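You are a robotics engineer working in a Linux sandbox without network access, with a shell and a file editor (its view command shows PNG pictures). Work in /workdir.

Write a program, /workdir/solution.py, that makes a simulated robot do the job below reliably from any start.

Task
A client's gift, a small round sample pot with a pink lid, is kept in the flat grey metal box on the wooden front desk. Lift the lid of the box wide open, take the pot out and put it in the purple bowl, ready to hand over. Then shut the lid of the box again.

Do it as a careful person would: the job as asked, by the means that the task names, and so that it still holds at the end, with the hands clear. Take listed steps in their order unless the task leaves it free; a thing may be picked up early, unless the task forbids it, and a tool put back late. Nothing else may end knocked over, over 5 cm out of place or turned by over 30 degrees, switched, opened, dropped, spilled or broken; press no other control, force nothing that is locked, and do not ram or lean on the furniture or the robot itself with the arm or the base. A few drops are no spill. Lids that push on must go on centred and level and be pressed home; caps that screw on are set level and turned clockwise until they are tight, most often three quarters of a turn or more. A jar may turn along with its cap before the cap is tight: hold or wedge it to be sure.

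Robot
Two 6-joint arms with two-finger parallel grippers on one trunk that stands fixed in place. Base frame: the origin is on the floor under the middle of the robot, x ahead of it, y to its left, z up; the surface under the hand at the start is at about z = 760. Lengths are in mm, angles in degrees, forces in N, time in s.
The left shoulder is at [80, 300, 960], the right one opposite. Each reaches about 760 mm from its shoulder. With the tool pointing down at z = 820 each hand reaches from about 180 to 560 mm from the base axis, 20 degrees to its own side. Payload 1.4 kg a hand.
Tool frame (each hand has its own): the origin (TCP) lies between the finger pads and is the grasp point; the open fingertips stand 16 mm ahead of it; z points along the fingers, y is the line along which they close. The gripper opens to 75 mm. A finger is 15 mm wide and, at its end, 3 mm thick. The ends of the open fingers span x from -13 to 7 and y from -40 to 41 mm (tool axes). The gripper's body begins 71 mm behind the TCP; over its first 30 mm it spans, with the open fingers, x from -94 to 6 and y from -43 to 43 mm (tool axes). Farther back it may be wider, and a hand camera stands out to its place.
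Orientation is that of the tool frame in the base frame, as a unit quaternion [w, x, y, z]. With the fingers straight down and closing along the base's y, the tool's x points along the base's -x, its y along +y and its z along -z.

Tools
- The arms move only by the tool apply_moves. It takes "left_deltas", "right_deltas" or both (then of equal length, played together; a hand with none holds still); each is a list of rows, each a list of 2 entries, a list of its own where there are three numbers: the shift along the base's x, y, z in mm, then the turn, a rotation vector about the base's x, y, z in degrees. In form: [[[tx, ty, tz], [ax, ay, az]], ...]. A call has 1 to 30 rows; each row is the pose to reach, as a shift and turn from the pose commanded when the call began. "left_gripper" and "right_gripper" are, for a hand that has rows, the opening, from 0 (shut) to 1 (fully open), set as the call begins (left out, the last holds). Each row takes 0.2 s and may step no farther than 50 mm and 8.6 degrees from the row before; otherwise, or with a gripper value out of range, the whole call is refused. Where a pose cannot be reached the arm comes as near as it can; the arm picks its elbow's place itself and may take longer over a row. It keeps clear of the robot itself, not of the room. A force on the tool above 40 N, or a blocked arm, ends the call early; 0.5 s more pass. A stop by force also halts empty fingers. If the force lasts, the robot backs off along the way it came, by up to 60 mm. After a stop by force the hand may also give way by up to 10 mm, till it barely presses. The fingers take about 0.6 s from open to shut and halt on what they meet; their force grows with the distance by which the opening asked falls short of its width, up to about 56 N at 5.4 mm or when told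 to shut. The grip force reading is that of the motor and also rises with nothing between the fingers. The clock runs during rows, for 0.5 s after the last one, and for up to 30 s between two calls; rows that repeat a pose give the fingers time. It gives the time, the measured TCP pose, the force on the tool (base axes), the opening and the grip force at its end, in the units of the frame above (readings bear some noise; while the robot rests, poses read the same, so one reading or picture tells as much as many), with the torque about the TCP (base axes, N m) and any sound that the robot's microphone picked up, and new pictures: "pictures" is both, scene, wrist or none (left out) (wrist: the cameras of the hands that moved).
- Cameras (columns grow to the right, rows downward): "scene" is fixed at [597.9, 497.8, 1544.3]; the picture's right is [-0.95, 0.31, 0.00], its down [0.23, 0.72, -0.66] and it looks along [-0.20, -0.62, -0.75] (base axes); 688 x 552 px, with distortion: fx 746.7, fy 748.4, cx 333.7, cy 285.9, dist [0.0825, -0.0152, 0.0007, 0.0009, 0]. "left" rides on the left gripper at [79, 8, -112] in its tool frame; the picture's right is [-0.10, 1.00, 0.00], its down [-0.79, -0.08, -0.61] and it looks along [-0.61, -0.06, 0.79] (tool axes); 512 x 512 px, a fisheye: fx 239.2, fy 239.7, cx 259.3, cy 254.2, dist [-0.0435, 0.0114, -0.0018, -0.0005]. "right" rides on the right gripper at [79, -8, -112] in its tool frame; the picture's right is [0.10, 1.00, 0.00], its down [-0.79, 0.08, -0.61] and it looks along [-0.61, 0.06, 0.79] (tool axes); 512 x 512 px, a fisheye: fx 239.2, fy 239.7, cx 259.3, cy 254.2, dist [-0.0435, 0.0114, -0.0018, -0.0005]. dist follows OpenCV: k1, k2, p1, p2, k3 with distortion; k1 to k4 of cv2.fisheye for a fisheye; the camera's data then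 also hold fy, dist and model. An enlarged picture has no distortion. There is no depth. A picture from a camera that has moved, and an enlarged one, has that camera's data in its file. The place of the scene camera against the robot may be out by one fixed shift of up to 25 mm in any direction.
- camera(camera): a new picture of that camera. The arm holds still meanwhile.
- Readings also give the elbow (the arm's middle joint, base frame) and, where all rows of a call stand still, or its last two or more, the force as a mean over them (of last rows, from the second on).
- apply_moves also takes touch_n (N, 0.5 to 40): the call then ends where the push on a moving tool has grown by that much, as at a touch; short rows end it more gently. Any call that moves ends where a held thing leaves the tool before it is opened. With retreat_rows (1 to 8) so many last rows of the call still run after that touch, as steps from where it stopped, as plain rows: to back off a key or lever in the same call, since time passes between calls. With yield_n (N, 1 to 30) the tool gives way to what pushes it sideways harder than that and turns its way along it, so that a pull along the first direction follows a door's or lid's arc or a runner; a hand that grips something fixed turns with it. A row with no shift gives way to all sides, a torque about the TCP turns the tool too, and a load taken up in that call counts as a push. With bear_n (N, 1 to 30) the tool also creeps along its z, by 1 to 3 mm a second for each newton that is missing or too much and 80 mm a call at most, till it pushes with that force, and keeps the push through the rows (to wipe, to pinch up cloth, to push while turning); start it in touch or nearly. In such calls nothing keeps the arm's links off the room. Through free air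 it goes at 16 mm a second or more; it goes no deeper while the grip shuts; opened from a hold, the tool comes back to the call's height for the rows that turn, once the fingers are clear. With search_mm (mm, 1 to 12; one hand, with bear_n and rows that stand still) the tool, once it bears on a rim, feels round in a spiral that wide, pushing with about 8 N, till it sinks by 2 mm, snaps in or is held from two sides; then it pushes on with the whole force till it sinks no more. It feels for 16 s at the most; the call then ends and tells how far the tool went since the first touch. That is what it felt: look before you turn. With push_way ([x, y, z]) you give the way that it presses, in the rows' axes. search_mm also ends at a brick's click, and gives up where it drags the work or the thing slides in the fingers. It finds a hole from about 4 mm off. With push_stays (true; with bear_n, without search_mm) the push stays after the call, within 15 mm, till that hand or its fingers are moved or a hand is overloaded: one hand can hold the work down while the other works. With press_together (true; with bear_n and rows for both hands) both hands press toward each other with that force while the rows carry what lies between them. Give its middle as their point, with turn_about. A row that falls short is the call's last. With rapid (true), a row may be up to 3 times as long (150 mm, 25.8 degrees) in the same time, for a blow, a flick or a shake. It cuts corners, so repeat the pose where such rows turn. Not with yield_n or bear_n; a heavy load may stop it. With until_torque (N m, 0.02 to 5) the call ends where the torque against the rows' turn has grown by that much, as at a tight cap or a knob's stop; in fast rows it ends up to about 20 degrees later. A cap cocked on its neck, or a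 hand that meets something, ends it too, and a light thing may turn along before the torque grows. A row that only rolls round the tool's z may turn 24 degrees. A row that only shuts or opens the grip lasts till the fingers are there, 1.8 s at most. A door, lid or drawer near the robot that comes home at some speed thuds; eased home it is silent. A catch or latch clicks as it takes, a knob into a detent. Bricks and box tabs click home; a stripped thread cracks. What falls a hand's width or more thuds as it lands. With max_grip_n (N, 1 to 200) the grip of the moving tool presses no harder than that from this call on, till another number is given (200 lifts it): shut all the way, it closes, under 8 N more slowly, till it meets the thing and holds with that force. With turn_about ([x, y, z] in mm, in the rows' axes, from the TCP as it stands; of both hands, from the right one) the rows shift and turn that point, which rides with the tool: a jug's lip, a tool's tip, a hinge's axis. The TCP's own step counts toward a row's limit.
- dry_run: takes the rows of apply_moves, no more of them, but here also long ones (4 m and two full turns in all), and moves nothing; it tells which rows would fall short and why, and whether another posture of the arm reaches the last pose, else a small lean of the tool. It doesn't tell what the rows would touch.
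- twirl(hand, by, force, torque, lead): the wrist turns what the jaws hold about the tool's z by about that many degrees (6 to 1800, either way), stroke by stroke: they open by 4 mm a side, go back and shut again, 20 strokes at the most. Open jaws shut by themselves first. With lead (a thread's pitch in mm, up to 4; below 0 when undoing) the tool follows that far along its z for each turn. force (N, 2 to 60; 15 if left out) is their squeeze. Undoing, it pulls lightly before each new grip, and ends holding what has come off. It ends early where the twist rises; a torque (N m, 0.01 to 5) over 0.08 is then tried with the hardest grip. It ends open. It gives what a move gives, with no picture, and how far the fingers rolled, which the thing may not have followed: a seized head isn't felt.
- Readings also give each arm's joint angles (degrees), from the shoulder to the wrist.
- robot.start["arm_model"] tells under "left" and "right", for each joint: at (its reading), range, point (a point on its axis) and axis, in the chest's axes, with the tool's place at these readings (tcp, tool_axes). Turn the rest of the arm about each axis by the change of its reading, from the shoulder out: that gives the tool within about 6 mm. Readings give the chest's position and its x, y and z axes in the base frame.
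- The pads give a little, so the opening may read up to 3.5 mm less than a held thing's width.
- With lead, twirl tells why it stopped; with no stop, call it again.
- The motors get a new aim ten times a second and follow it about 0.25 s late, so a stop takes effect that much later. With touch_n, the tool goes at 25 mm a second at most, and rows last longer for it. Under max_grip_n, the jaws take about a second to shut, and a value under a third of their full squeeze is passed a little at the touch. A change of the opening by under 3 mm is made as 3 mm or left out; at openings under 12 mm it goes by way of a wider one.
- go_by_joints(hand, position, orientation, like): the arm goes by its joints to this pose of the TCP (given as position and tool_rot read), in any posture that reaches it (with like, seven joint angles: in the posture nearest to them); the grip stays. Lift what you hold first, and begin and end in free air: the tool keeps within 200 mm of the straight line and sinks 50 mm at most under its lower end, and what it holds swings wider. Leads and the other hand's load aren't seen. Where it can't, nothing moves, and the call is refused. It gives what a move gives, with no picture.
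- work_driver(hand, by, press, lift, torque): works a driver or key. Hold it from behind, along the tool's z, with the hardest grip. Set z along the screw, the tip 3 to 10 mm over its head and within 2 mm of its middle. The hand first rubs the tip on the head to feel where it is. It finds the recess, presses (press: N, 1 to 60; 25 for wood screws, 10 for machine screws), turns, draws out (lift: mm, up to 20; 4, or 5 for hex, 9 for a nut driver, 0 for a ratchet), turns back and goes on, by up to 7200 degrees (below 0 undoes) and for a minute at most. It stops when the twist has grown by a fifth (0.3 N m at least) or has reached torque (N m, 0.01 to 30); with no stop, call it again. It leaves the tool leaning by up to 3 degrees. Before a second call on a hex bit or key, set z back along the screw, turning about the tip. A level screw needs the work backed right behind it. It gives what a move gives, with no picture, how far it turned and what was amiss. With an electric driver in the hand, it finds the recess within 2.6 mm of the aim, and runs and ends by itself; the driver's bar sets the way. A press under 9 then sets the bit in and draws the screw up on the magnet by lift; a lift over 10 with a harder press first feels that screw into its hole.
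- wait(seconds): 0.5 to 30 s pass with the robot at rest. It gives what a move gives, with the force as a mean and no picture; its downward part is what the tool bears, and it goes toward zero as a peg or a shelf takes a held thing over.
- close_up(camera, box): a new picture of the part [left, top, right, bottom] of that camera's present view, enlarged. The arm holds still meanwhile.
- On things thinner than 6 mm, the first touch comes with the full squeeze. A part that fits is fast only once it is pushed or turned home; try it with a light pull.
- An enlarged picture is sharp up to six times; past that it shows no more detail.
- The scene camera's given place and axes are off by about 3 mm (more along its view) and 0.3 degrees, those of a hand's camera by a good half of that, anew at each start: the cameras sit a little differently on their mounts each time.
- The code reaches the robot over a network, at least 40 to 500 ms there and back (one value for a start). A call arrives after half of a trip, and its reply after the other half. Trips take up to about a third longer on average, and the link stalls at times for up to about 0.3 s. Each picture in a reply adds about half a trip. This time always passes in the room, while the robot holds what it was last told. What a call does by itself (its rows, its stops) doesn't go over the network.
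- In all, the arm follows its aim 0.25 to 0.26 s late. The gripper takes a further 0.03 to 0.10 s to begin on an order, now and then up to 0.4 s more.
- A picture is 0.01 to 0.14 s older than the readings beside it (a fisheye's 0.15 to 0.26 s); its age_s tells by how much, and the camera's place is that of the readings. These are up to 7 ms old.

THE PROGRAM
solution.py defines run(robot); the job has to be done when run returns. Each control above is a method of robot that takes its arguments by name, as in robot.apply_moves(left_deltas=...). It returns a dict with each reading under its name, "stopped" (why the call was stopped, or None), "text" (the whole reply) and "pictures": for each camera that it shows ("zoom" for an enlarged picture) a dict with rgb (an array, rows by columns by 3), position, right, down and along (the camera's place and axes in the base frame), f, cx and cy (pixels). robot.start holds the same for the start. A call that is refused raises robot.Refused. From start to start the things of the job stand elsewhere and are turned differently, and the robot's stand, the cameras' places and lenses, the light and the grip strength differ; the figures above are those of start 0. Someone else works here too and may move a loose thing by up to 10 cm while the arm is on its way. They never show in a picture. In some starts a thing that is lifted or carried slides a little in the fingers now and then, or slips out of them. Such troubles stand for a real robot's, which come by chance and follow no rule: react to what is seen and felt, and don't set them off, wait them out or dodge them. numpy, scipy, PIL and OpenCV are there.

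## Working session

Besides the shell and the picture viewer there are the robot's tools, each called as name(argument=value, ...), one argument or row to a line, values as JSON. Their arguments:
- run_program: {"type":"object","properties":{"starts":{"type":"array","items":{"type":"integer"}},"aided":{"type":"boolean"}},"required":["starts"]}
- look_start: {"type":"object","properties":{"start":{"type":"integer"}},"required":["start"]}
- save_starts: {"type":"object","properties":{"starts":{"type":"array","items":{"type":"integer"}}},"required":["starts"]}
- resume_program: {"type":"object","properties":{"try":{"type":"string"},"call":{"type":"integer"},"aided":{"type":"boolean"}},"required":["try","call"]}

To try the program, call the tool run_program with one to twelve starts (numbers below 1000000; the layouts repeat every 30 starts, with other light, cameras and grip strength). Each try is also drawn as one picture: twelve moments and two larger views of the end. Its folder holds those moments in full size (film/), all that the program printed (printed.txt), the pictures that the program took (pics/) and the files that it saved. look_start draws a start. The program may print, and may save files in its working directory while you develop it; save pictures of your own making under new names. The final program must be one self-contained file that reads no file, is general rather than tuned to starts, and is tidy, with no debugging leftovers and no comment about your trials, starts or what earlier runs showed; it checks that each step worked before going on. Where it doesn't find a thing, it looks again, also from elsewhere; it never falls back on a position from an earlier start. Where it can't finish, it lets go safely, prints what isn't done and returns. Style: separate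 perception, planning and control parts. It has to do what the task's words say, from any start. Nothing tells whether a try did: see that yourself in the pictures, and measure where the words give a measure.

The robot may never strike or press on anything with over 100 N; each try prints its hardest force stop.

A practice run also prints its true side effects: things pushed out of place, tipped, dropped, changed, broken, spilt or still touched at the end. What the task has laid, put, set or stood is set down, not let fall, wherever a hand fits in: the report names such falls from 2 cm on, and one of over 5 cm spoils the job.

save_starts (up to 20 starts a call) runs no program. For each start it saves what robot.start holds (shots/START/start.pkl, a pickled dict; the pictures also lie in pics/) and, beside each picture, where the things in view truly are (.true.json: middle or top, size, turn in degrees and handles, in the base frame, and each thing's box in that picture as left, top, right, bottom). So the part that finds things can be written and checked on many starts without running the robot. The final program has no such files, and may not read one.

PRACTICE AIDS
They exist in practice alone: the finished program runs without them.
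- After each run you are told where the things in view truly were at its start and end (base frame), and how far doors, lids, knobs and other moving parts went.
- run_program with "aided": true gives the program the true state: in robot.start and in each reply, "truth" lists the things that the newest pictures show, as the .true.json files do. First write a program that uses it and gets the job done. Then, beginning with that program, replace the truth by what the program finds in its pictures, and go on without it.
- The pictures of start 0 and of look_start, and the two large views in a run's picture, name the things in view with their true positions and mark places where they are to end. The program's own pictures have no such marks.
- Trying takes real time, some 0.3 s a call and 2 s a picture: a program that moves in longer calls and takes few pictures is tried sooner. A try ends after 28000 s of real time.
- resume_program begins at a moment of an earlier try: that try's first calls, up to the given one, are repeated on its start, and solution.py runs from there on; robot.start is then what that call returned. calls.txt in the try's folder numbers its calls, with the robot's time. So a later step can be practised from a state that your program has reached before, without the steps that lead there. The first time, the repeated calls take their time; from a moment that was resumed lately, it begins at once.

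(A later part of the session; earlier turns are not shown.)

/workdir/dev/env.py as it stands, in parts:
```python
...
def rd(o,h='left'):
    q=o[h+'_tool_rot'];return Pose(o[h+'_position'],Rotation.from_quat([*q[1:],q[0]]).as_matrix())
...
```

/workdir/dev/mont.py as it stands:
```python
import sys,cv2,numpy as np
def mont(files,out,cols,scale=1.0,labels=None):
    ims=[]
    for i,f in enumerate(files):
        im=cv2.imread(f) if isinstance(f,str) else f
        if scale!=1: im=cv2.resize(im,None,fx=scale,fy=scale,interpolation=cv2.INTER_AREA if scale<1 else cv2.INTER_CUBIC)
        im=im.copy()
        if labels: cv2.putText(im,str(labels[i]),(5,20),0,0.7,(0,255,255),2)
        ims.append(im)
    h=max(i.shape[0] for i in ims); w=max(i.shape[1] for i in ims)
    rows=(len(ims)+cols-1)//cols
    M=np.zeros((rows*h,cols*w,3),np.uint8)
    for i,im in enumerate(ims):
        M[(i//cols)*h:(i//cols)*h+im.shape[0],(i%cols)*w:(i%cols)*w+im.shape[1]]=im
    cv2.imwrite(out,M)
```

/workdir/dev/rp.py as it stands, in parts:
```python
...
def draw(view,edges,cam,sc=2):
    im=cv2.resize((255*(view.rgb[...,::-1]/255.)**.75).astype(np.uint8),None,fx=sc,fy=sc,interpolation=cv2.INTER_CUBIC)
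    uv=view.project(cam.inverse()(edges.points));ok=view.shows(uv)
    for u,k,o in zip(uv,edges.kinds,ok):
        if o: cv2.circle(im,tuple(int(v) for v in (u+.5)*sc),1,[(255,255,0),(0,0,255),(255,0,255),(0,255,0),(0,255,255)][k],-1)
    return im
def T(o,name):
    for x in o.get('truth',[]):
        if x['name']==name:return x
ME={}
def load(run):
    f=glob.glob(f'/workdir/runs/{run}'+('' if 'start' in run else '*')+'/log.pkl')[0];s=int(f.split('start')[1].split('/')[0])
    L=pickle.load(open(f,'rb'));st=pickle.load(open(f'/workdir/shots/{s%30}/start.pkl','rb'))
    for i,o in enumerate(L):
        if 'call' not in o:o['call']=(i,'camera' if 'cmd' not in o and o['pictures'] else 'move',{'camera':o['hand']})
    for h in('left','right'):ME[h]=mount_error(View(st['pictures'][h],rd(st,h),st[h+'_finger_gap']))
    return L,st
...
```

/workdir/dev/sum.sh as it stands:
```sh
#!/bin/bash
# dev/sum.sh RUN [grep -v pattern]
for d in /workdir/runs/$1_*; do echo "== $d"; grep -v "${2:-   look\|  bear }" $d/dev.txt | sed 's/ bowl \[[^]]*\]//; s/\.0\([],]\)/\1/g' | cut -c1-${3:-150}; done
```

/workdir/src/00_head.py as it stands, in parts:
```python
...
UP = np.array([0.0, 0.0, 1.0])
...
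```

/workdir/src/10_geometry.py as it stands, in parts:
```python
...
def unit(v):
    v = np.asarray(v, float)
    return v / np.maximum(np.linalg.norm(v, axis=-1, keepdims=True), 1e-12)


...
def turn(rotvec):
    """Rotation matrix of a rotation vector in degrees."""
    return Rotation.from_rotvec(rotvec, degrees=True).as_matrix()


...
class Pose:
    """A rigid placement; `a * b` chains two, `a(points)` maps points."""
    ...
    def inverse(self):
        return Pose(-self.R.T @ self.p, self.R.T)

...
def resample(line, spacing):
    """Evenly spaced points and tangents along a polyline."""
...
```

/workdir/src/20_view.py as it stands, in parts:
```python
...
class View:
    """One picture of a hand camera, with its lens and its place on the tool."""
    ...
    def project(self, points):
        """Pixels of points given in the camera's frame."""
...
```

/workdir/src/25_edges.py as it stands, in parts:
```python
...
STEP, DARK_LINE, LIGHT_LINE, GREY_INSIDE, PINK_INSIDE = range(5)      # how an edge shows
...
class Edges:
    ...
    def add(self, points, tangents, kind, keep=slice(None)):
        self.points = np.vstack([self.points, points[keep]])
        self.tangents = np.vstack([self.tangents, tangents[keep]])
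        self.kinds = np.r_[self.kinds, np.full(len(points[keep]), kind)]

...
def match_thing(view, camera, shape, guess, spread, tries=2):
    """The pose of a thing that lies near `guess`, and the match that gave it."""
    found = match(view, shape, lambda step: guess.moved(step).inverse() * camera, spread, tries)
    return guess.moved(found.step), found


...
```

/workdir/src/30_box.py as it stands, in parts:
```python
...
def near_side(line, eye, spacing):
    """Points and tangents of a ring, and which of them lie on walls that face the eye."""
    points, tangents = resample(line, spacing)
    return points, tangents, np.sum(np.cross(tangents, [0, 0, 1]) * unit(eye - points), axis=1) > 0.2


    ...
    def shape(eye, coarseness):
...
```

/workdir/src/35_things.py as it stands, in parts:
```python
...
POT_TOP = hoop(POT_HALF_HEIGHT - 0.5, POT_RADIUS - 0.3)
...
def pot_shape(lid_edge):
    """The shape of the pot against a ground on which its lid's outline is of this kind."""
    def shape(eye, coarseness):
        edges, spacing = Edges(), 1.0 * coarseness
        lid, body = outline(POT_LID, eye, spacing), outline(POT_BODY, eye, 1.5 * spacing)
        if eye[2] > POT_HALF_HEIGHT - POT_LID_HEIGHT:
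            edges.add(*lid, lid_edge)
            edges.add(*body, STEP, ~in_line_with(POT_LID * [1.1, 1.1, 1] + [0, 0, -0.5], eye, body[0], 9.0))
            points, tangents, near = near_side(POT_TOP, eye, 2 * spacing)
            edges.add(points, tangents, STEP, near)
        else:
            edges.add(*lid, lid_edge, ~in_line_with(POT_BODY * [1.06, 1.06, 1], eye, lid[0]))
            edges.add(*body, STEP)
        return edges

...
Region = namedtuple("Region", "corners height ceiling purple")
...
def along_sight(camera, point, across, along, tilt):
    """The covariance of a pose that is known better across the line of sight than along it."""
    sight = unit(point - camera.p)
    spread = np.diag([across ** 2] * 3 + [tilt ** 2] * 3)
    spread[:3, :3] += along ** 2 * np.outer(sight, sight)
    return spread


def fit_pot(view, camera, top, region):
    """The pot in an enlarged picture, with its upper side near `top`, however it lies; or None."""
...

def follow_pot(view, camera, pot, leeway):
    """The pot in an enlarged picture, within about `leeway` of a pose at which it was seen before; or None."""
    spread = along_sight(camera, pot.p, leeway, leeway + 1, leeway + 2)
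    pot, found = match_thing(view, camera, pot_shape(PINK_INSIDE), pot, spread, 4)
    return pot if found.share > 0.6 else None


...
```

```bash
cd /workdir && dev/sum.sh 028 '   look\|  bear \|pinch_tab\|release_catch\|prop_lid\| swing \|brace' 170
```

```text
== /workdir/runs/028_start4
  10 find_box t=18 lid -0.0 piv [616, 121, 814] off [-18.7 -16.2  -0.1] gaps 75.0 75.0
  96 swing_open t=137 lid 105.0 piv [617, 123, 814] off [-19.4   1.2   0.4] pot [512, 147, 803] tilt 15 gaps 75.0 0.0
 100 find_box t=143 lid 105.0 piv [617, 123, 814] off [-19.4   1.9   0.4] pot [512, 147, 803] tilt 15 gaps 75.0 0.0
 104   fit_pot [ 1.  -0.7  1.6] [-3.5  0.3  9.4] share 0.99 cpu 0.3
 105 pot_in_box t=151 lid 105.0 piv [617, 123, 814] off [-19.3   2.    0.4] pot [512, 147, 803] tilt 15 gaps 75.0 0.0
 110   fit_bowl [ 7.1 -2.3  1.1] [-0.1 -0.1 10. ] share 0.42 cpu 0.7
 116   follow_pot [ 0.7 -0.3  0.7] [-1.   2.5  9.6] share 0.86 cpu 0.4
 125   follow_pot [ 1.2 -1.7  2.3] [-1.8  1.6  9.7] share 0.64 cpu 0.4
 134   follow_pot [ 1.7 -1.6  1.4] [-1.5  1.8  9.7] share 0.64 cpu 0.4
 138   grip 0 elbow 59 axes z [ 5.4  4.4 -7.2] tip-pot [-0.2 -0.2  8.8]
 140 pick t=202 lid 105.0 piv [617, 123, 814] off [-14.6   6.3   0.5] pot [499, 154, 824] tilt 15 gaps 75.0 29.4
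 144   fit_bowl [ 4.7 -2.8 -2. ] [ 0.1 -0.  10. ] share 0.52 cpu 0.7
 150   grip 43.0 elbow 102 axes z [ 3.8  2.2 -9. ] tip-pot [ 8.4 -1.   6. ]
 152 set_down t=220 lid 105.0 piv [617, 123, 814] off [-14.6   6.3   0.5] pot [466, -99, 773] tilt 0 gaps 75.0 42.6
 152 place t=220 lid 105.0 piv [617, 123, 814] off [-14.6   6.3   0.5] pot [466, -99, 773] tilt 0 gaps 75.0 42.6
 155   fit_bowl [ 4.9 -2.1 -0.3] [ 0. -0. 10.] share 0.36 cpu 0.7
 156   fit_pot [ 6.6 -0.6 -4.9] [ 0.1  0.1 10. ] share 0.97 cpu 0.3
 156 pot_is_in_bowl t=223 lid 105.0 piv [617, 123, 814] off [-14.6   6.3   0.5] pot [466, -99, 773] tilt 0 gaps 75.0 75.0
 160 find_box t=230 lid 105.0 piv [617, 123, 814] off [-16.4   7.6   0.5] pot [466, -99, 773] tilt 0 gaps 75.0 75.0
 183 swing_shut t=266 lid 10.4 piv [617, 123, 814] off [-15.9   6.6   0.6] pot [466, -99, 773] tilt 0 gaps 40.5 75.0
   HEARD 190 click
 192 lay_lid_down t=277 lid -0.0 piv [617, 123, 814] off [-18.5   7.5   1. ] pot [466, -99, 773] tilt 0 gaps 40.5 75.0
 199 press_lid t=291 lid -0.0 piv [617, 123, 814] off [-18.5   7.5   1. ] pot [466, -99, 773] tilt 0 gaps 0.0 75.0
 203 shut_lid t=297 lid -0.0 piv [617, 123, 814] off [-18.    7.5   1. ] pot [466, -99, 773] tilt 0 gaps 74.7 75.0
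== /workdir/runs/028_start5
  10 find_box t=17 lid -0.0 piv [616, 71, 814] off [ -7.3 -11.4   0.1] gaps 75.0 75.0
   STOP 73 stopped in row 2 (left hand): the held thing left the tool; the comman
  85 swing_open t=116 lid 105.0 piv [616, 72, 814] off [-11.5  -6.6   0.3] pot [508, 95, 803] tilt 15 gaps 75.0 0.0
  89 find_box t=121 lid 105.0 piv [616, 72, 814] off [-11.5  -6.5   0.3] pot [508, 95, 803] tilt 15 gaps 75.0 0.0
  93   fit_pot [0.5 1.7 2.3] [-3.4  0.2  9.4] share 0.99 cpu 0.3
  94 pot_in_box t=129 lid 105.0 piv [616, 72, 814] off [-11.6  -5.    0.3] pot [508, 95, 803] tilt 15 gaps 75.0 0.0
  99   fit_bowl [3.4 1.8 0.2] [-0.  0. 10.] share 0.42 cpu 0.7
 105   follow_pot [ 0.3 -0.2  0.9] [-1.   2.4  9.7] share 0.90 cpu 0.4
 112   follow_pot [ 1.9 -2.6  1.3] [-0.9  2.5  9.6] share 0.81 cpu 0.4
 119   follow_pot [ 1.6 -3.1  1. ] [-0.9  2.5  9.6] share 0.73 cpu 0.4
 122   grip 0 elbow 57 axes z [ 5.2  2.3 -8.3] tip-pot [-0.7 -2.9  6.1]
 124 pick t=166 lid 105.0 piv [616, 72, 814] off [-9.5 -2.6  0.4] pot [498, 100, 824] tilt 15 gaps 75.0 29.8
 128   fit_bowl [-1.7 -3.1  0.2] [ 0.  0. 10.] share 0.31 cpu 0.7
 135   grip 43.0 elbow 120 axes z [ 3.4  1.3 -9.3] tip-pot [-1.7 -2.7  4.8]
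 137 set_down t=184 lid 105.0 piv [616, 72, 814] off [-9.5 -2.6  0.4] pot [420, -179, 773] tilt 0 gaps 75.0 42.8
 137 place t=184 lid 105.0 piv [616, 72, 814] off [-9.5 -2.6  0.4] pot [420, -179, 773] tilt 0 gaps 75.0 42.8
 140   fit_bowl [-1.3 -1.9  0.8] [ 0. -0. 10.] share 0.33 cpu 0.7
 141   fit_pot [ 1.6 -0.5 -3.2] [ 0.1  0.1 10. ] share 0.94 cpu 0.3
 141 pot_is_in_bowl t=186 lid 105.0 piv [616, 72, 814] off [-9.5 -2.6  0.4] pot [420, -179, 773] tilt 0 gaps 75.0 75.0
 145 find_box t=193 lid 105.0 piv [616, 72, 814] off [-10.4  -1.9   0.5] pot [420, -179, 773] tilt 0 gaps 75.0 75.0
 167 swing_shut t=225 lid 10.3 piv [616, 72, 814] off [-9.7 -2.7  0.5] pot [420, -179, 773] tilt 0 gaps 39.7 75.0
   HEARD 174 click
 177 lay_lid_down t=236 lid -0.0 piv [616, 72, 814] off [-10.8  -2.3   0.7] pot [420, -179, 773] tilt 0 gaps 39.7 75.0
 184 press_lid t=249 lid -0.0 piv [616, 72, 814] off [-10.8  -2.3   0.7] pot [420, -179, 773] tilt 0 gaps 0.0 75.0
 188 shut_lid t=255 lid -0.0 piv [616, 72, 814] off [-10.2  -2.8   0.7] pot [420, -179, 773] tilt 0 gaps 75.0 75.0
== /workdir/runs/028_start8
   7 find_box t=14 lid -0.0 piv [566, 171, 814] off [1.6 6.3 0.1] gaps 74.9 74.9
   STOP 75 stopped in row 2 (left hand): the held thing left the tool; the comman
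   STOP 77 stopped in row 2 (left hand): the held thing left the tool; the comman
  87 swing_open t=114 lid 105.0 piv [565, 174, 814] off [-5.8 -1.3 -0. ] pot [459, 198, 804] tilt 15 gaps 74.9 0.0
  91 find_box t=120 lid 105.0 piv [565, 174, 814] off [-5.8 -0.9 -0. ] pot [459, 198, 804] tilt 15 gaps 74.9 0.0
  95   fit_pot [ 2.1  2.8 -0.1] [-3.4 -1.3  9.3] share 0.97 cpu 0.3
  96 pot_in_box t=128 lid 105.0 piv [565, 174, 814] off [-5.5 -0.2 -0.1] pot [459, 198, 804] tilt 15 gaps 74.9 0.0
 101   fit_bowl [ 2.1  6.1 -0.8] [-0.1  0.  10. ] share 0.50 cpu 0.7
 107   follow_pot None  share 0.56 cpu 0.4
 107 pick FAILED Trouble("the pot isn't where it was") t=143 lid 105.0 piv [565, 174, 814] off [-5.7 -1.4 -0.1] pot [459, 198, 804] tilt 15 gaps 74.9 48.3
 113 withdraw t=155 lid 105.0 piv [565, 174, 814] off [-5.7 -1.4 -0.1] pot [459, 198, 804] tilt 15 gaps 74.9 68.2
 117 find_box t=159 lid 105.0 piv [565, 174, 814] off [-6.2 -1.1 -0.2] pot [459, 198, 804] tilt 15 gaps 74.9 68.2
 121   fit_pot [2.  2.3 0.1] [-3.3 -0.8  9.4] share 0.91 cpu 0.3
 122 pot_in_box t=167 lid 105.0 piv [565, 174, 814] off [-6.1 -0.8 -0.2] pot [459, 198, 804] tilt 15 gaps 74.9 68.2
 127   fit_bowl [ 3.1  4.7 -0.4] [-0.1  0.1 10. ] share 0.48 cpu 0.7
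 133   follow_pot None  share 0.57 cpu 0.4
 133 pick FAILED Trouble("the pot isn't where it was") t=182 lid 105.0 piv [565, 174, 814] off [-6.3 -0.5 -0.3] pot [459, 198, 804] tilt 15 gaps 74.9 48.3
 139 withdraw t=194 lid 105.0 piv [565, 174, 814] off [-6.3 -0.5 -0.3] pot [459, 198, 804] tilt 15 gaps 74.9 68.2
 143 find_box t=198 lid 105.0 piv [565, 174, 814] off [-6.6 -0.1 -0.3] pot [459, 198, 804] tilt 15 gaps 74.9 68.2
 147   fit_pot [ 2.   2.2 -0.1] [-3.4 -0.7  9.4] share 0.90 cpu 0.3
 148 pot_in_box t=206 lid 105.0 piv [565, 174, 814] off [-6.4 -0.2 -0.3] pot [459, 198, 804] tilt 15 gaps 74.9 68.2
 153   fit_bowl [3.1 3.9 1.1] [-0.1  0.  10. ] share 0.51 cpu 0.7
 159   follow_pot None  share 0.58 cpu 0.4
 159 pick FAILED Trouble("the pot isn't where it was") t=221 lid 105.0 piv [565, 174, 814] off [-6.3 -0.  -0.4] pot [459, 198, 804] tilt 15 gaps 74.9 48.3
 165 withdraw t=232 lid 105.0 piv [565, 174, 814] off [-6.3 -0.  -0.4] pot [459, 198, 804] tilt 15 gaps 74.9 68.2
 169 find_box t=236 lid 105.0 piv [565, 174, 814] off [-6.6  0.2 -0.5] pot [459, 198, 804] tilt 15 gaps 74.9 68.2
 173   fit_pot [ 2.1  2.1 -0.1] [-3.4 -0.7  9.4] share 0.90 cpu 0.3
 174 pot_in_box t=244 lid 105.0 piv [565, 174, 814] off [-6.5  0.2 -0.5] pot [459, 198, 804] tilt 15 gaps 74.9 68.2
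 179   fit_bowl [2.9 4.4 0.2] [-0.1  0.1 10. ] share 0.45 cpu 0.6
 185   follow_pot [-3.5 -2.2  7.4] [-2.3  0.3  9.7] share 0.60 cpu 0.4
 194   follow_pot [-0.7 -2.2  5.1] [-2.1  0.9  9.7] share 0.69 cpu 0.4
 202   follow_pot None  share 0.59 cpu 0.4
 204   grip 0 elbow 50 axes z [ 5.1  4.  -7.6] tip-pot [-4.7 -5.4 10.6]
   STOP 205 stopped in row 1 (right hand): the held thing left the tool; the comma
 205 pick FAILED Trouble('the fingers missed the pot') t=283 lid 105.0 piv [565, 174, 814] off [-6.5  0.4 -0.5] pot [466, 199, 806] tilt 25 gaps 74.9 0.0
 211 withdraw t=294 lid 105.0 piv [565, 174, 814] off [-6.5  0.4 -0.5] pot [466, 199, 806] tilt 25 gaps 74.9 0.0
 215 find_box t=298 lid 105.0 piv [565, 174, 814] off [-6.7  0.6 -0.6] pot [466, 199, 806] tilt 25 gaps 74.9 0.0
 219   fit_pot [1.2 2.5 1.1] [-4.1 -0.5  9.1] share 0.97 cpu 0.3
 220 pot_in_box t=306 lid 105.0 piv [565, 174, 814] off [-6.5  0.5 -0.6] pot [466, 199, 806] tilt 25 gaps 74.9 0.0
 225   fit_bowl [ 3.2  4.6 -0.1] [-0.1  0.  10. ] share 0.54 cpu 0.6
 231   follow_pot None  share 0.59 cpu 0.4
 231 pick FAILED Trouble("the pot isn't where it was") t=322 lid 105.0 piv [565, 174, 814] off [-6.5  0.8 -0.7] pot [466, 199, 806] tilt 25 gaps 74.9 48.0
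 237 withdraw t=334 lid 105.0 piv [565, 174, 814] off [-6.5  0.8 -0.7] pot [466, 199, 806] tilt 25 gaps 74.9 68.2
 241 find_box t=338 lid 105.0 piv [565, 174, 814] off [-6.7  1.  -0.7] pot [466, 199, 806] tilt 25 gaps 74.9 68.2
 245   fit_pot [1.2 2.7 0.5] [-3.5 -0.9  9.3] share 0.97 cpu 0.3
 246 pot_in_box t=346 lid 105.0 piv [565, 174, 814] off [-6.6  0.9 -0.7] pot [466, 199, 806] tilt 25 gaps 74.9 68.2
 251   fit_bowl [ 3.2  4.4 -0.2] [-0.1  0.1 10. ] share 0.59 cpu 0.7
 257   follow_pot None  share 0.49 cpu 0.4
 257 pick FAILED Trouble("the pot isn't where it was") t=361 lid 105.0 piv [565, 174, 814] off [-6.6  0.9 -0.8] pot [466, 199, 806] tilt 25 gaps 74.9 47.0
 263 withdraw t=373 lid 105.0 piv [565, 174, 814] off [-6.6  0.9 -0.8] pot [466, 199, 806] tilt 25 gaps 74.9 67.2
 263 put_back t=373 lid 105.0 piv [565, 174, 814] off [-6.6  0.9 -0.8] pot [466, 199, 806] tilt 25 gaps 74.9 67.2
 267 find_box t=378 lid 105.0 piv [565, 174, 814] off [-6.8  1.1 -0.8] pot [466, 199, 806] tilt 25 gaps 74.9 67.2
 290 swing_shut t=410 lid 10.6 piv [565, 174, 814] off [-6.3  0.7 -0.8] pot [466, 199, 806] tilt 25 gaps 40.6 67.2
   HEARD 297 click
 300 lay_lid_down t=420 lid -0.0 piv [565, 174, 814] off [-6.7  0.6 -0.7] pot [466, 199, 806] tilt 25 gaps 40.3 67.2
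 307 press_lid t=433 lid -0.0 piv [565, 174, 814] off [-6.7  0.6 -0.7] pot [466, 199, 806] tilt 25 gaps 0.0 67.2
 311 shut_lid t=439 lid -0.0 piv [565, 174, 814] off [-6.1  0.6 -0.7] pot [466, 199, 806] tilt 25 gaps 74.6 67.2
== /workdir/runs/028_start9
  10 find_box t=17 lid -0.0 piv [566, 121, 814] off [-6.8  0.1  0.1] gaps 75.0 75.0
   STOP 74 stopped in row 2 (left hand): the held thing left the tool; the comman
  85 swing_open t=116 lid 105.0 piv [566, 123, 814] off [-9.7  3.3  0.5] pot [458, 147, 803] tilt 15 gaps 75.0 0.0
  89 find_box t=121 lid 105.0 piv [566, 123, 814] off [-9.6  3.8  0.5] pot [458, 147, 803] tilt 15 gaps 75.0 0.0
  93   fit_pot [2.2 0.2 0.8] [-3.3 -0.3  9.4] share 1.00 cpu 0.3
  94 pot_in_box t=129 lid 105.0 piv [566, 123, 814] off [-9.8  4.7  0.5] pot [458, 147, 803] tilt 15 gaps 75.0 0.0
  99   fit_bowl [ 6.9  3.6 -1.3] [-0.1  0.  10. ] share 0.52 cpu 0.7
 105   follow_pot [ 1.4 -2.2 -0.2] [-1.1  2.4  9.7] share 0.90 cpu 0.4
 112   follow_pot [ 3.2 -3.7 -0.2] [-1.   2.5  9.6] share 0.76 cpu 0.4
 118   follow_pot [ 3.2 -4.1 -0.4] [-1.   2.6  9.6] share 0.84 cpu 0.4
 121   grip 0 elbow 54 axes z [ 4.5  3.5 -8.2] tip-pot [ 1.8 -1.9  7.7]
 123 pick t=168 lid 105.0 piv [566, 123, 814] off [-7.4  7.4  0.6] pot [449, 153, 821] tilt 15 gaps 75.0 30.0
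 127   fit_bowl [ 5.8 -4.2 -1.8] [ 0.  0. 10.] share 0.39 cpu 0.7
 133   grip 43.0 elbow 100 axes z [ 3.6  1.  -9.3] tip-pot [ 9.8 -2.2  3.4]
 135 set_down t=186 lid 105.0 piv [566, 123, 814] off [-7.4  7.4  0.6] pot [487, -211, 773] tilt 0 gaps 75.0 43.0
 135 place t=186 lid 105.0 piv [566, 123, 814] off [-7.4  7.4  0.6] pot [487, -211, 773] tilt 0 gaps 75.0 43.0
 138   fit_bowl [ 6.6 -2.9 -1. ] [ 0.  0. 10.] share 0.54 cpu 0.7
 139   fit_pot [ 8.9 -1.6 -4.7] [ 0.1  0.  10. ] share 0.98 cpu 0.3
 139 pot_is_in_bowl t=188 lid 105.0 piv [566, 123, 814] off [-7.4  7.4  0.6] pot [487, -211, 773] tilt 0 gaps 75.0 75.0
 143 find_box t=194 lid 105.0 piv [566, 123, 814] off [-8.3  8.2  0.7] pot [487, -211, 773] tilt 0 gaps 75.0 75.0
 165 swing_shut t=226 lid 9.7 piv [566, 123, 814] off [-8.   8.   0.7] pot [487, -211, 773] tilt 0 gaps 40.0 75.0
   HEARD 171 click
 174 lay_lid_down t=236 lid -0.0 piv [566, 123, 814] off [-9.5  8.7  0.8] pot [487, -211, 773] tilt 0 gaps 39.8 75.0
 181 press_lid t=249 lid -0.0 piv [566, 123, 814] off [-9.5  8.7  0.8] pot [487, -211, 773] tilt 0 gaps 0.0 75.0
 185 shut_lid t=255 lid -0.0 piv [566, 123, 814] off [-9.   8.5  0.9] pot [487, -211, 773] tilt 0 gaps 75.0 75.0
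```

```bash
cd /workdir && python3 dev/show.py 028_start8 '*zoom' 4 0.6 0 12; cat dev/show.py; cat dev/potfit.py; cat dev/env.py
```

```text
import sys,glob,os
sys.path.insert(0,'/workdir/dev')
from mont import *
run=sorted(glob.glob('/workdir/runs/%03d_*'%int(sys.argv[1])))[0]
pat=sys.argv[2].split(',');cols=int(sys.argv[3]);sc=float(sys.argv[4])
f=sorted(set(x for p in pat for x in glob.glob(run+'/pics/'+p+'.png')))
if len(sys.argv)>5: f=f[int(sys.argv[5]):]
if len(sys.argv)>6: f=f[:int(sys.argv[6])]
mont(f,'/workdir/dev/m1.png',cols,sc,[os.path.basename(x)[:-4] for x in f]);print(len(f))
from rp import *
import env
def zooms(run):
    L,st=load(run)
    for i,o in enumerate(L):
        if o['call'][1]=='close_up':
            h=o['call'][2]['camera'];e=o['est'];tool=Pose(*e[h]);B=Pose(*e['box'])
            v=View(o['pictures']['zoom'],rd(o,h),o[h+'_finger_gap'],ME[h],shrink=2)
            t=T(o,'sample pot of cream');b=None
            for p in L[i::-1]:
                b=b or T(p,'cash box')
            if t is None:continue
            TB=Pose([b['centre'][0],b['centre'][1],760],turn([0,0,b['yaw']+90]))
            yield o,h,v,tool*v.mount,B(TB.inverse()(t['centre']))
if __name__=='__main__':
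    ims=[];E=[]
    for run in sys.argv[1:]:
        for o,h,v,cam,tp in zooms(run):
            if o['tag']=='place':continue
            ax=unit([-.11,.245,.965]);u=unit(np.cross([0,1,0],ax));g=Pose(tp,np.array([u,np.cross(ax,u),ax]).T)
            p,m=match_thing(v,cam,pot_shape,g,along_sight(cam,tp,4.,8.,6.),3);d=p.p-tp;s=unit(tp-cam.p)
            print(run,h,d,'along %.1f%%'%(100*d@s/np.linalg.norm(tp-cam.p)),p.R[:,2]*10,'%.2f'%m.share);E.append(d)
            c=p.inverse()*cam;im=draw(v,pot_shape(c.p,1),c,2);uv=(v.project(cam.inverse()(p.p))*2).astype(int)
            ims.append(cv2.getRectSubPix(im,(380,380),tuple(map(float,uv))))
    print(np.mean(E,0),np.std(E,0))
    ims=ims[:9];cv2.imwrite('m1.png',np.vstack([np.hstack(ims[i:i+3]) for i in range(0,9,3)]))
import sys,glob,pickle,time,json;sys.path.insert(0,'/workdir/dev')
exec(''.join(open(f).read() for f in sorted(glob.glob('/workdir/src/[0-9]*.py'))))
np.set_printoptions(precision=1,suppress=True,linewidth=200)
from mont import mont
def rd(o,h='left'):
    q=o[h+'_tool_rot'];return Pose(o[h+'_position'],Rotation.from_quat([*q[1:],q[0]]).as_matrix())
def boxpts(x,y,z):return np.array([[a,b,c] for a in x for b in y for c in z],float)
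def cyl(c0,c1,r,n=12):
    d=unit(np.subtract(c1,c0));u=unit(np.cross(d,[.3,.5,.8]));v=np.cross(d,u)
    return np.vstack([circle(c0,u,v,r,n),circle(c1,u,v,r,n)])
def hand_parts(gap,side=1):
    P=[]
    for s in(-1,1):
        for part in FINGER_PARTS:P.append((part+[0,gap/2,0])*[1,s,1])
    P.append(boxpts((-94,8),(-46,46),(-66,-92)))
    P.append(cyl([-44.5,0,-85],[-44.5,0,-165],31))
    P.append(cyl([-15,0,-135],[70,8*side,-120],6))
    P.append(boxpts((70,102),(8*side-13,8*side+13),(-104,-134)))
    P.append(cyl([-44.5,0,-165],[-44.5,0,-215],38))
    return PTraceback (most recent call last):
  File "/workdir/dev/show.py", line 4, in <module>
    run=sorted(glob.glob('/workdir/runs/%03d_*'%int(sys.argv[1])))[0]
                                                ~~~^^^^^^^^^^^^^
ValueError: invalid literal for int() with base 10: '028_start8'
```

View /workdir/dev/m1.png

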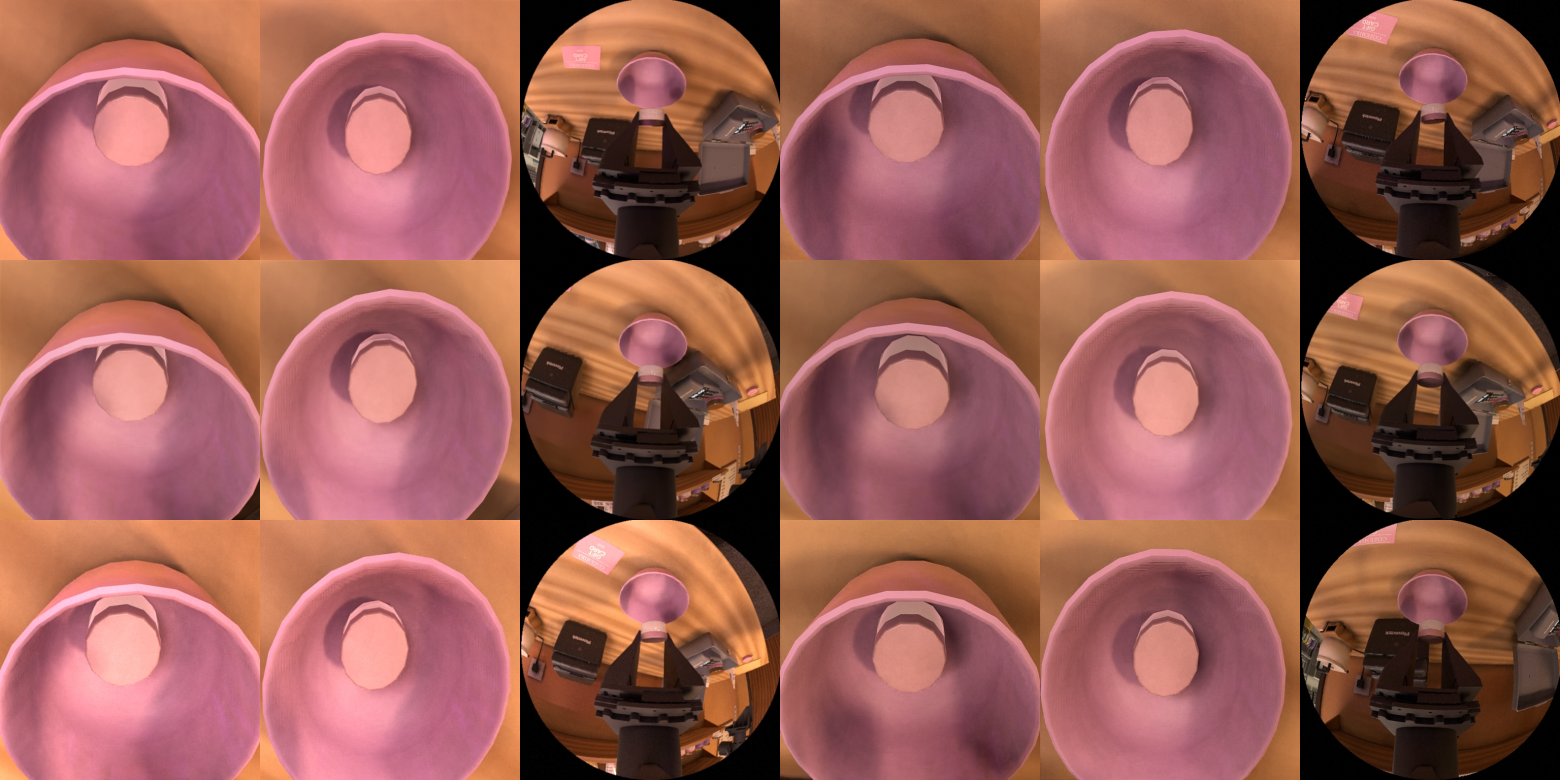

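```bash
cd /workdir && sed -i "s#^run=.*#run=sorted(glob.glob('/workdir/runs/'+(sys.argv[1] if '_' in sys.argv[1] else '%03d_*'%int(sys.argv[1]))))[0]#" dev/show.py && python3 dev/show.py 028_start8 '*zoom' 4 0.7 0 12
```

```text
12
```

View /workdir/dev/m1.png

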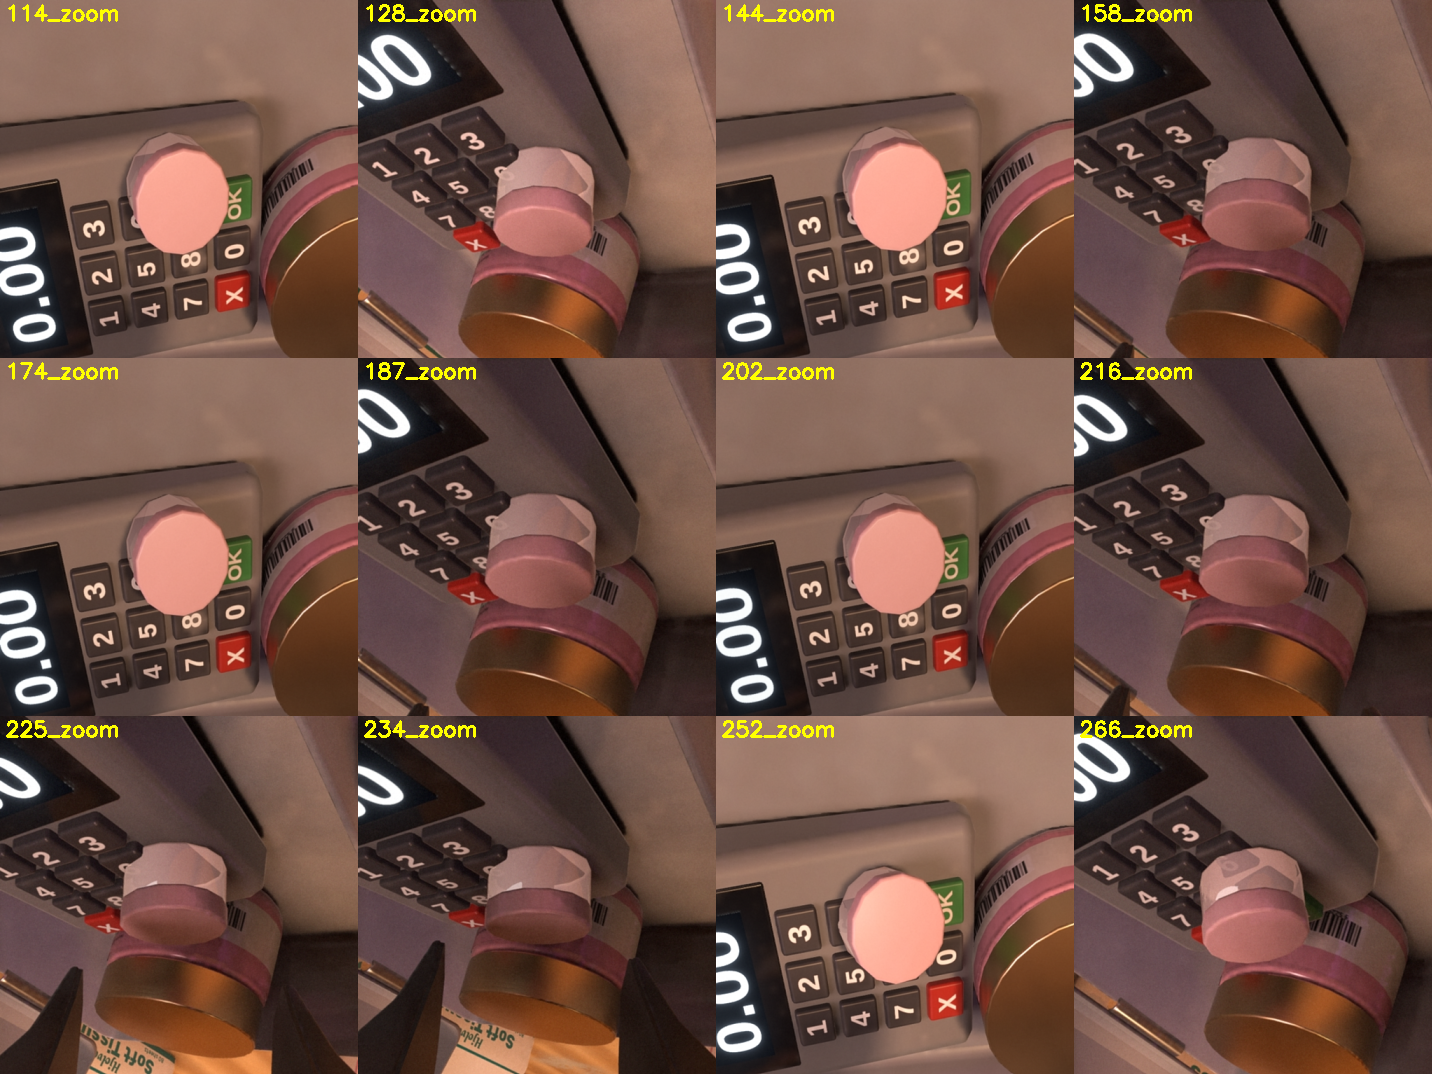

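```bash
cd /workdir/dev && cat > potfit.py <<'E'
from rp import *
import env
AX=unit([-.11,.245,.965])
def zooms(run):
    L,st=load(run)
    for i,o in enumerate(L):
        if o['call'][1]=='close_up':
            h=o['call'][2]['camera'];e=o['est'];tool=Pose(*e[h]);B=Pose(*e['box'])
            v=View(o['pictures']['zoom'],rd(o,h),o[h+'_finger_gap'],ME[h],shrink=2)
            t=T(o,'sample pot of cream');b=None
            for p in L[i::-1]:
                b=b or T(p,'cash box')
            if t is None:continue
            TB=Pose([b['centre'][0],b['centre'][1],760],turn([0,0,b['yaw']+90]))
            yield o,h,v,tool*v.mount,B(TB.inverse()(t['centre'])),t
def upr(p,ax):
    u=unit(np.cross([0,1,0],ax));return Pose(p,np.array([u,np.cross(ax,u),ax]).T)
def tile(v,cam,p,shape,n=380):
    c=p.inverse()*cam;im=draw(v,shape(c.p,1),c,2);uv=(v.project(cam.inverse()(p.p))*2).astype(int)
    return cv2.resize(cv2.getRectSubPix(im,(260,260),tuple(map(float,uv))),(n,n))
def sheet(ims,c=4):
    ims=list(ims)
    while len(ims)%c:ims.append(ims[0]*0)
    cv2.imwrite('m1.png',np.vstack([np.hstack(ims[i:i+c]) for i in range(0,len(ims),c)]))
if __name__=='__main__':
    ims=[];S=pot_shape(PINK_INSIDE)
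    for run in sys.argv[1:]:
        for o,h,v,cam,tp,t in zooms(run):
            if o['tag'] not in('pick','pot_in_box') or t['tilt']!=15:continue
            p,m=match_thing(v,cam,S,upr(tp,AX),along_sight(cam,tp,4.,8.,3.),3)
            q,n=match_thing(v,cam,S,upr(tp,UP),along_sight(cam,tp,4.,8.,14.),4)
            print(run,h,p.p-tp,p.R[:,2]*10,'%.2f %.3f'%(m.share,m.merit),'|',q.p-tp,q.R[:,2]*10,'%.2f %.3f'%(n.share,n.merit))
            ims+=[tile(v,cam,p,S),tile(v,cam,q,S)]
    sheet(ims[:4]+ims[16:20]+ims[-4:])
E
OMP_NUM_THREADS=1 python3 potfit.py 028_start8 028_start4
```

```text
028_start8 left [-0.4  0.7  0.8] [-1.2  2.4  9.6] 0.95 0.936 | [ 1.   2.4 -0.3] [-2.9 -1.2  9.5] 0.98 0.979
028_start8 right [-0.1  3.8 -0.5] [-1.   2.6  9.6] 0.76 0.751 | [-0.2  3.7 -0.4] [-0.9  2.6  9.6] 0.78 0.756
028_start8 left [-0.3  0.6  0.8] [-1.2  2.4  9.6] 0.95 0.935 | [1.  2.2 0.1] [-3.1 -0.9  9.5] 0.96 0.979
028_start8 right [-1.9 -0.8  1.5] [-0.9  2.6  9.6] 0.70 0.731 | [-2.2 -1.   1.6] [-0.9  2.7  9.6] 0.72 0.738
028_start8 left [-0.4  0.5  0.7] [-1.2  2.3  9.7] 0.95 0.938 | [ 1.   2.2 -0. ] [-3.4 -1.1  9.3] 0.98 0.985
028_start8 right [-2.2 -0.9  1.7] [-0.9  2.6  9.6] 0.77 0.746 | [-2.3 -1.   1.7] [-0.9  2.6  9.6] 0.77 0.748
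028_start8 left [-0.3  0.5  0.6] [-1.2  2.3  9.7] 0.96 0.938 | [0.8 1.5 0.7] [-3.9  0.1  9.2] 1.00 0.982
028_start8 right [-1.2 -0.3  0.8] [-0.9  2.6  9.6] 0.67 0.710 | [-1.5 -0.6  1. ] [-0.9  2.7  9.6] 0.71 0.723
028_start8 right [-1.9 -2.7  4.9] [-1.8  1.2  9.8] 0.62 0.691 | [-1.6 -2.2  4.8] [-2.   1.   9.7] 0.69 0.720
028_start8 right [ -7.4 -11.2   7.8] [-1.4  2.2  9.6] 0.69 0.748 | [ -7.1 -10.6   7.5] [-1.5  2.2  9.6] 0.67 0.750
028_start4 left [-0.1  0.6  1.3] [-1.4  2.3  9.6] 0.94 0.919 | [0.7 1.5 1.5] [-3.5  0.4  9.4] 0.99 0.975
028_start4 right [0.3 2.3 0.7] [-1.   2.5  9.6] 0.86 0.801 | [0.4 2.4 0.6] [-1.   2.6  9.6] 0.85 0.800
028_start4 right [0.6 0.7 2.4] [-1.7  1.6  9.7] 0.62 0.692 | [1.  1.2 2.3] [-1.8  1.5  9.7] 0.67 0.710
028_start4 right [-1.2 -2.8  3.2] [-1.4  2.1  9.7] 0.63 0.717 | [1.2 0.9 1.5] [-1.5  1.8  9.7] 0.65 0.710
```

View /workdir/dev/m1.png

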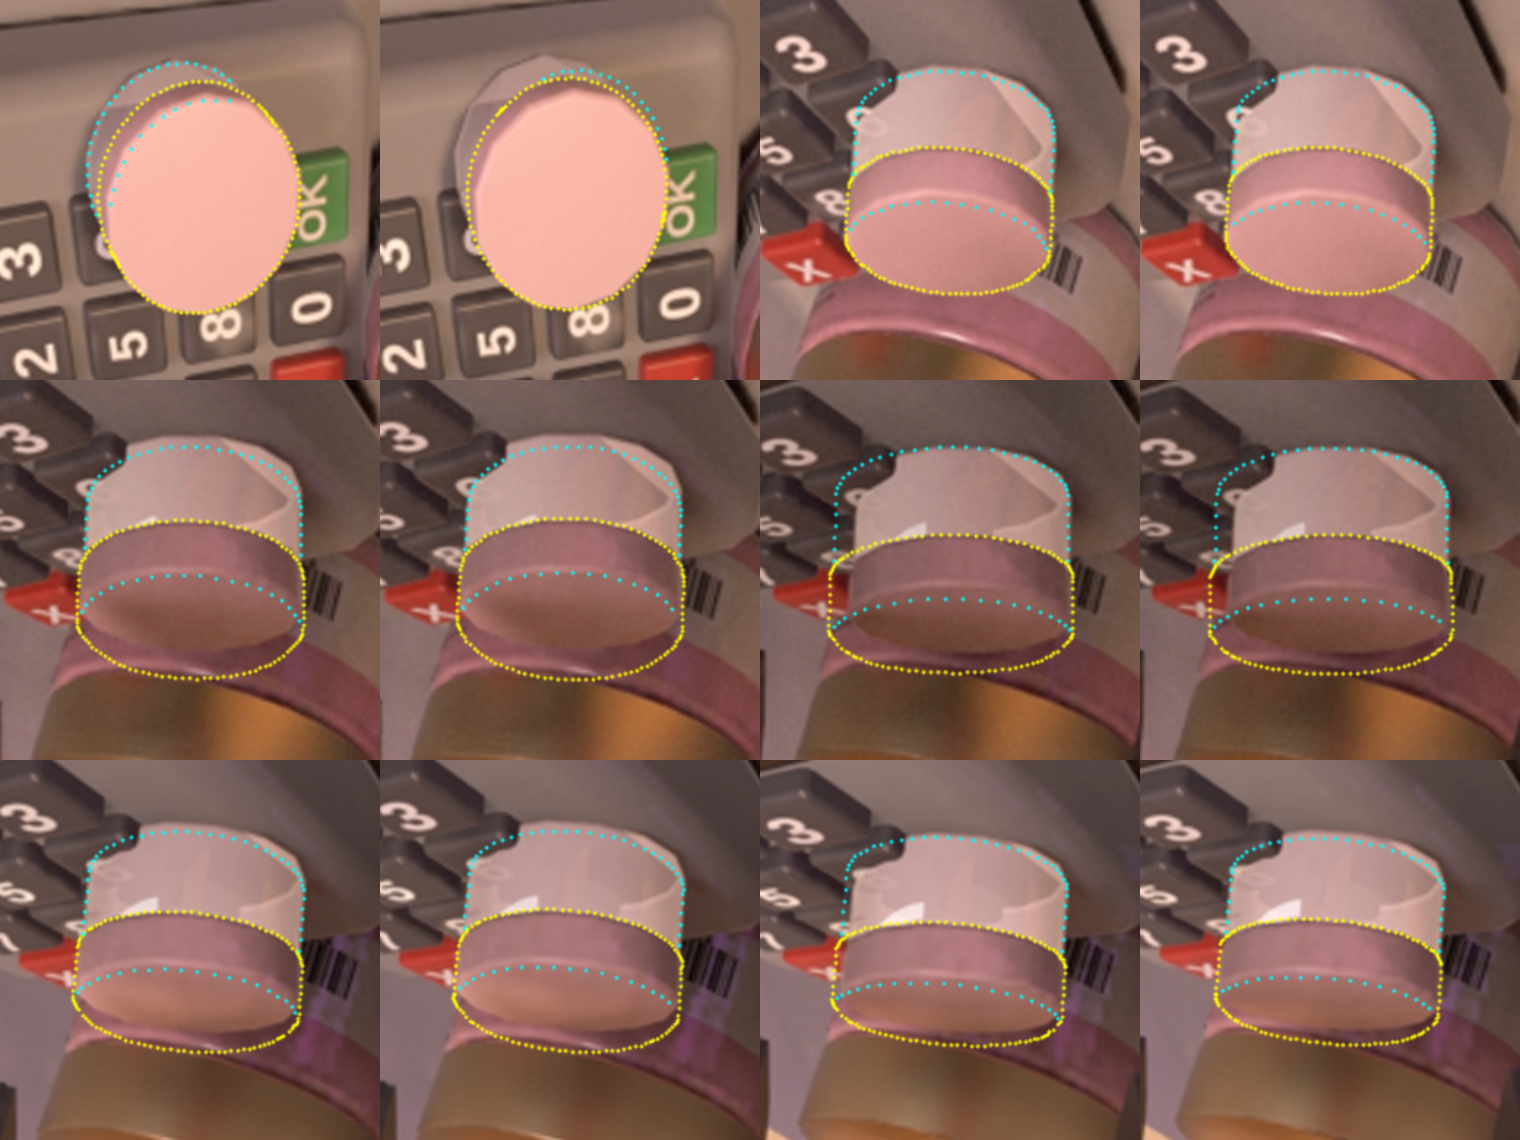

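```bash
cd /workdir/dev && python3 - <<'E'
s=open('../src/35_things.py').read()
s=s.replace("""            points, tangents, near = near_side(POT_TOP, eye, 2 * spacing)
            edges.add(points, tangents, STEP, near)
""","""            edges.add(*resample(POT_TOP, 1.2 * spacing), STEP)
""")
s=s.replace("""    spread = np.diag([across ** 2] * 3 + [tilt ** 2] * 3)
    spread[:3, :3] += along ** 2 * np.outer(sight, sight)
""","""    spread = np.diag([across ** 2] * 3 + [tilt ** 2] * 3)
    spread[:3, :3] += (along ** 2 - across ** 2) * np.outer(sight, sight)
""")
s=s.replace('''"""The covariance of a pose that is known better across the line of sight than along it."""''','''"""The covariance of a pose, from its spreads across the line of sight, along it, and in tilt."""''')
s=s.replace('''def follow_pot(view, camera, pot, leeway):
    """The pot in an enlarged picture, within about `leeway` of a pose at which it was seen before; or None."""
    spread = along_sight(camera, pot.p, leeway, leeway + 1, leeway + 2)
    pot, found = match_thing(view, camera, pot_shape(PINK_INSIDE), pot, spread, 4)
''','''def follow_pot(view, camera, pot, leeway):
    """The pot in an enlarged picture, near a pose at which it was seen before (see `along_sight`); or None."""
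    pot, found = match_thing(view, camera, pot_shape(STEP), pot, along_sight(camera, pot.p, *leeway), 4)
''')
open('../src/35_things.py','w').write(s)
E
cat > potseq.py <<'E'
from potfit import *
ims=[]
_m=match_thing;last={}
def match_thing(*a,**k):
    o=_m(*a,**k);last['m']=o[1];return o
env.match_thing=match_thing
E={0:[],1:[],2:[]}
for run in sys.argv[1:]:
    k=None
    for o,h,v,cam,tp,t in zooms(run):
        if t['tilt']!=15 or t['centre'][2]>810:continue
        if h=='left':
            pot=fit_pot(v,cam,tp+[1,-1,12],Region(None,50,95,False));k=0;new=pot
        elif k==0:new=follow_pot(v,cam,pot,(5.,5.,12.));k=1
        else:new=follow_pot(v,cam,pot,(2.5,.2,.1));k=2
        if new is None:print(run,h,k,None,last['m'].share);continue
        pot=new;E[k].append(np.r_[pot.p-tp,10*pot.R[:,2]])
        print(run,h,k,pot.p-tp,pot.R[:,2]*10,'%.2f'%last['m'].share)
        ims.append(tile(v,cam,pot,pot_shape(STEP),250))
for k in E:print(k,np.mean(E[k],0),np.std(E[k],0))
sheet(ims[:24],6)
E
OMP_NUM_THREADS=1 python3 potseq.py 028_start8 028_start4 028_start5 028_start9 025_start3 025_start4 025_start5 025_start6 025_start8 025_start9
```

```text
028_start8 left 0 [-0.9  0.7  1.8] [-1.4  2.2  9.7] 0.97
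028_start8 right 1 [-0.6  3.2  0. ] [-1.   2.6  9.6] 0.84
028_start8 left 0 [-0.7  0.6  1.6] [-1.4  2.2  9.7] 0.95
028_start8 right 1 [-2.4 -1.2  1.8] [-1.   2.6  9.6] 0.86
028_start8 left 0 [0.2 1.8 2.1] [-4.1 -0.2  9.1] 0.94
028_start8 right 1 [-2.6 -1.2  2. ] [-1.   2.5  9.6] 0.85
028_start8 left 0 [-0.7  0.5  1.4] [-1.4  2.2  9.7] 0.96
028_start8 right 1 [-1.5 -0.6  1.1] [-0.9  2.5  9.7] 0.84
028_start8 right 2 [-0.  -1.7  1.4] [-0.9  2.5  9.7] 0.84
028_start8 right 2 [-0.5 -1.9  0.4] [-0.9  2.5  9.7] 0.82
028_start4 left 0 [-0.5  0.7  2.2] [-1.6  2.1  9.6] 0.95
028_start4 right 1 [-0.4  1.8  1.3] [-1.   2.5  9.6] 0.84
028_start4 right 2 [0.9 0.4 0.7] [-1.1  2.5  9.6] 0.84
028_start4 right 2 [1.1 0.2 0.5] [-1.1  2.5  9.6] 0.82
028_start5 left 0 [-1.7  1.4  2.6] [-1.3  2.1  9.7] 0.99
028_start5 right 1 [-0.8  0.6  0.7] [-1.5  1.9  9.7] 0.83
028_start5 right 2 [ 1.1 -1.7  0.9] [-1.5  1.9  9.7] 0.80
028_start5 right 2 [ 1.  -1.9  0.5] [-1.5  1.9  9.7] 0.79
028_start9 left 0 [0.1 0.7 2.2] [-1.4  2.1  9.7] 0.98
028_start9 right 1 [ 0.4 -0.5  0.4] [-1.1  2.4  9.6] 0.88
028_start9 right 2 [ 2.3 -2.1  0.4] [-1.1  2.4  9.6] 0.87
028_start9 right 2 [ 2.4 -2.4  0. ] [-1.1  2.4  9.6] 0.84
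025_start3 left 0 [-0.7  0.9  2.2] [-1.4  2.1  9.7] 0.96
025_start3 right 1 [-0.7  0.   1.2] [-0.9  2.3  9.7] 0.88
025_start3 right 2 [-1.3  0.2  0.6] [-0.9  2.3  9.7] 0.84
025_start4 left 0 [-1.4  0.   1.9] [-1.5  2.1  9.7] 0.96
025_start4 right 1 [ 0.1  1.9 -0.7] [-1.5  2.   9.7] 0.82
025_start4 right 2 [-0.2  2.  -1.1] [-1.5  2.   9.7] 0.78
025_start5 left 0 [-0.9  0.7  2.1] [-1.3  2.1  9.7] 0.99
025_start5 right 1 [0.3 2.3 1. ] [-1.1  2.6  9.6] 0.87
025_start5 right 2 [-0.7  2.6  1.5] [-1.1  2.6  9.6] 0.83
025_start6 left 0 [-0.2  0.7  3.3] [-1.3  2.2  9.7] 0.96
025_start6 right 1 [-0.2 -0.3  1.4] [-0.9  2.4  9.7] 0.88
025_start6 right 2 [-0.1 -0.5  0.6] [-0.9  2.4  9.7] 0.77
025_start8 left 0 [0.  0.6 1.8] [-1.4  2.2  9.7] 0.98
025_start8 right 1 [-0.2  2.   0.5] [-1.   2.5  9.6] 0.89
025_start8 right 2 [-0.2  1.9 -0. ] [-1.   2.5  9.6] 0.82
025_start9 left 0 [-0.7  0.5  1.9] [-1.4  2.1  9.7] 0.99
025_start9 right 1 [ 0.8  2.4 -0.8] [-1.5  1.9  9.7] 0.79
025_start9 right 2 [ 0.4  2.5 -1.2] [-1.5  1.9  9.7] 0.83
0 [-0.6  0.8  2.1 -1.6  2.   9.6] [0.5 0.4 0.5 0.7 0.6 0.1]
1 [-0.6  0.8  0.8 -1.1  2.4  9.6] [1.  1.5 0.8 0.2 0.3 0. ]
2 [ 0.4 -0.2  0.4 -1.1  2.3  9.7] [1.  1.8 0.7 0.2 0.3 0. ]
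```

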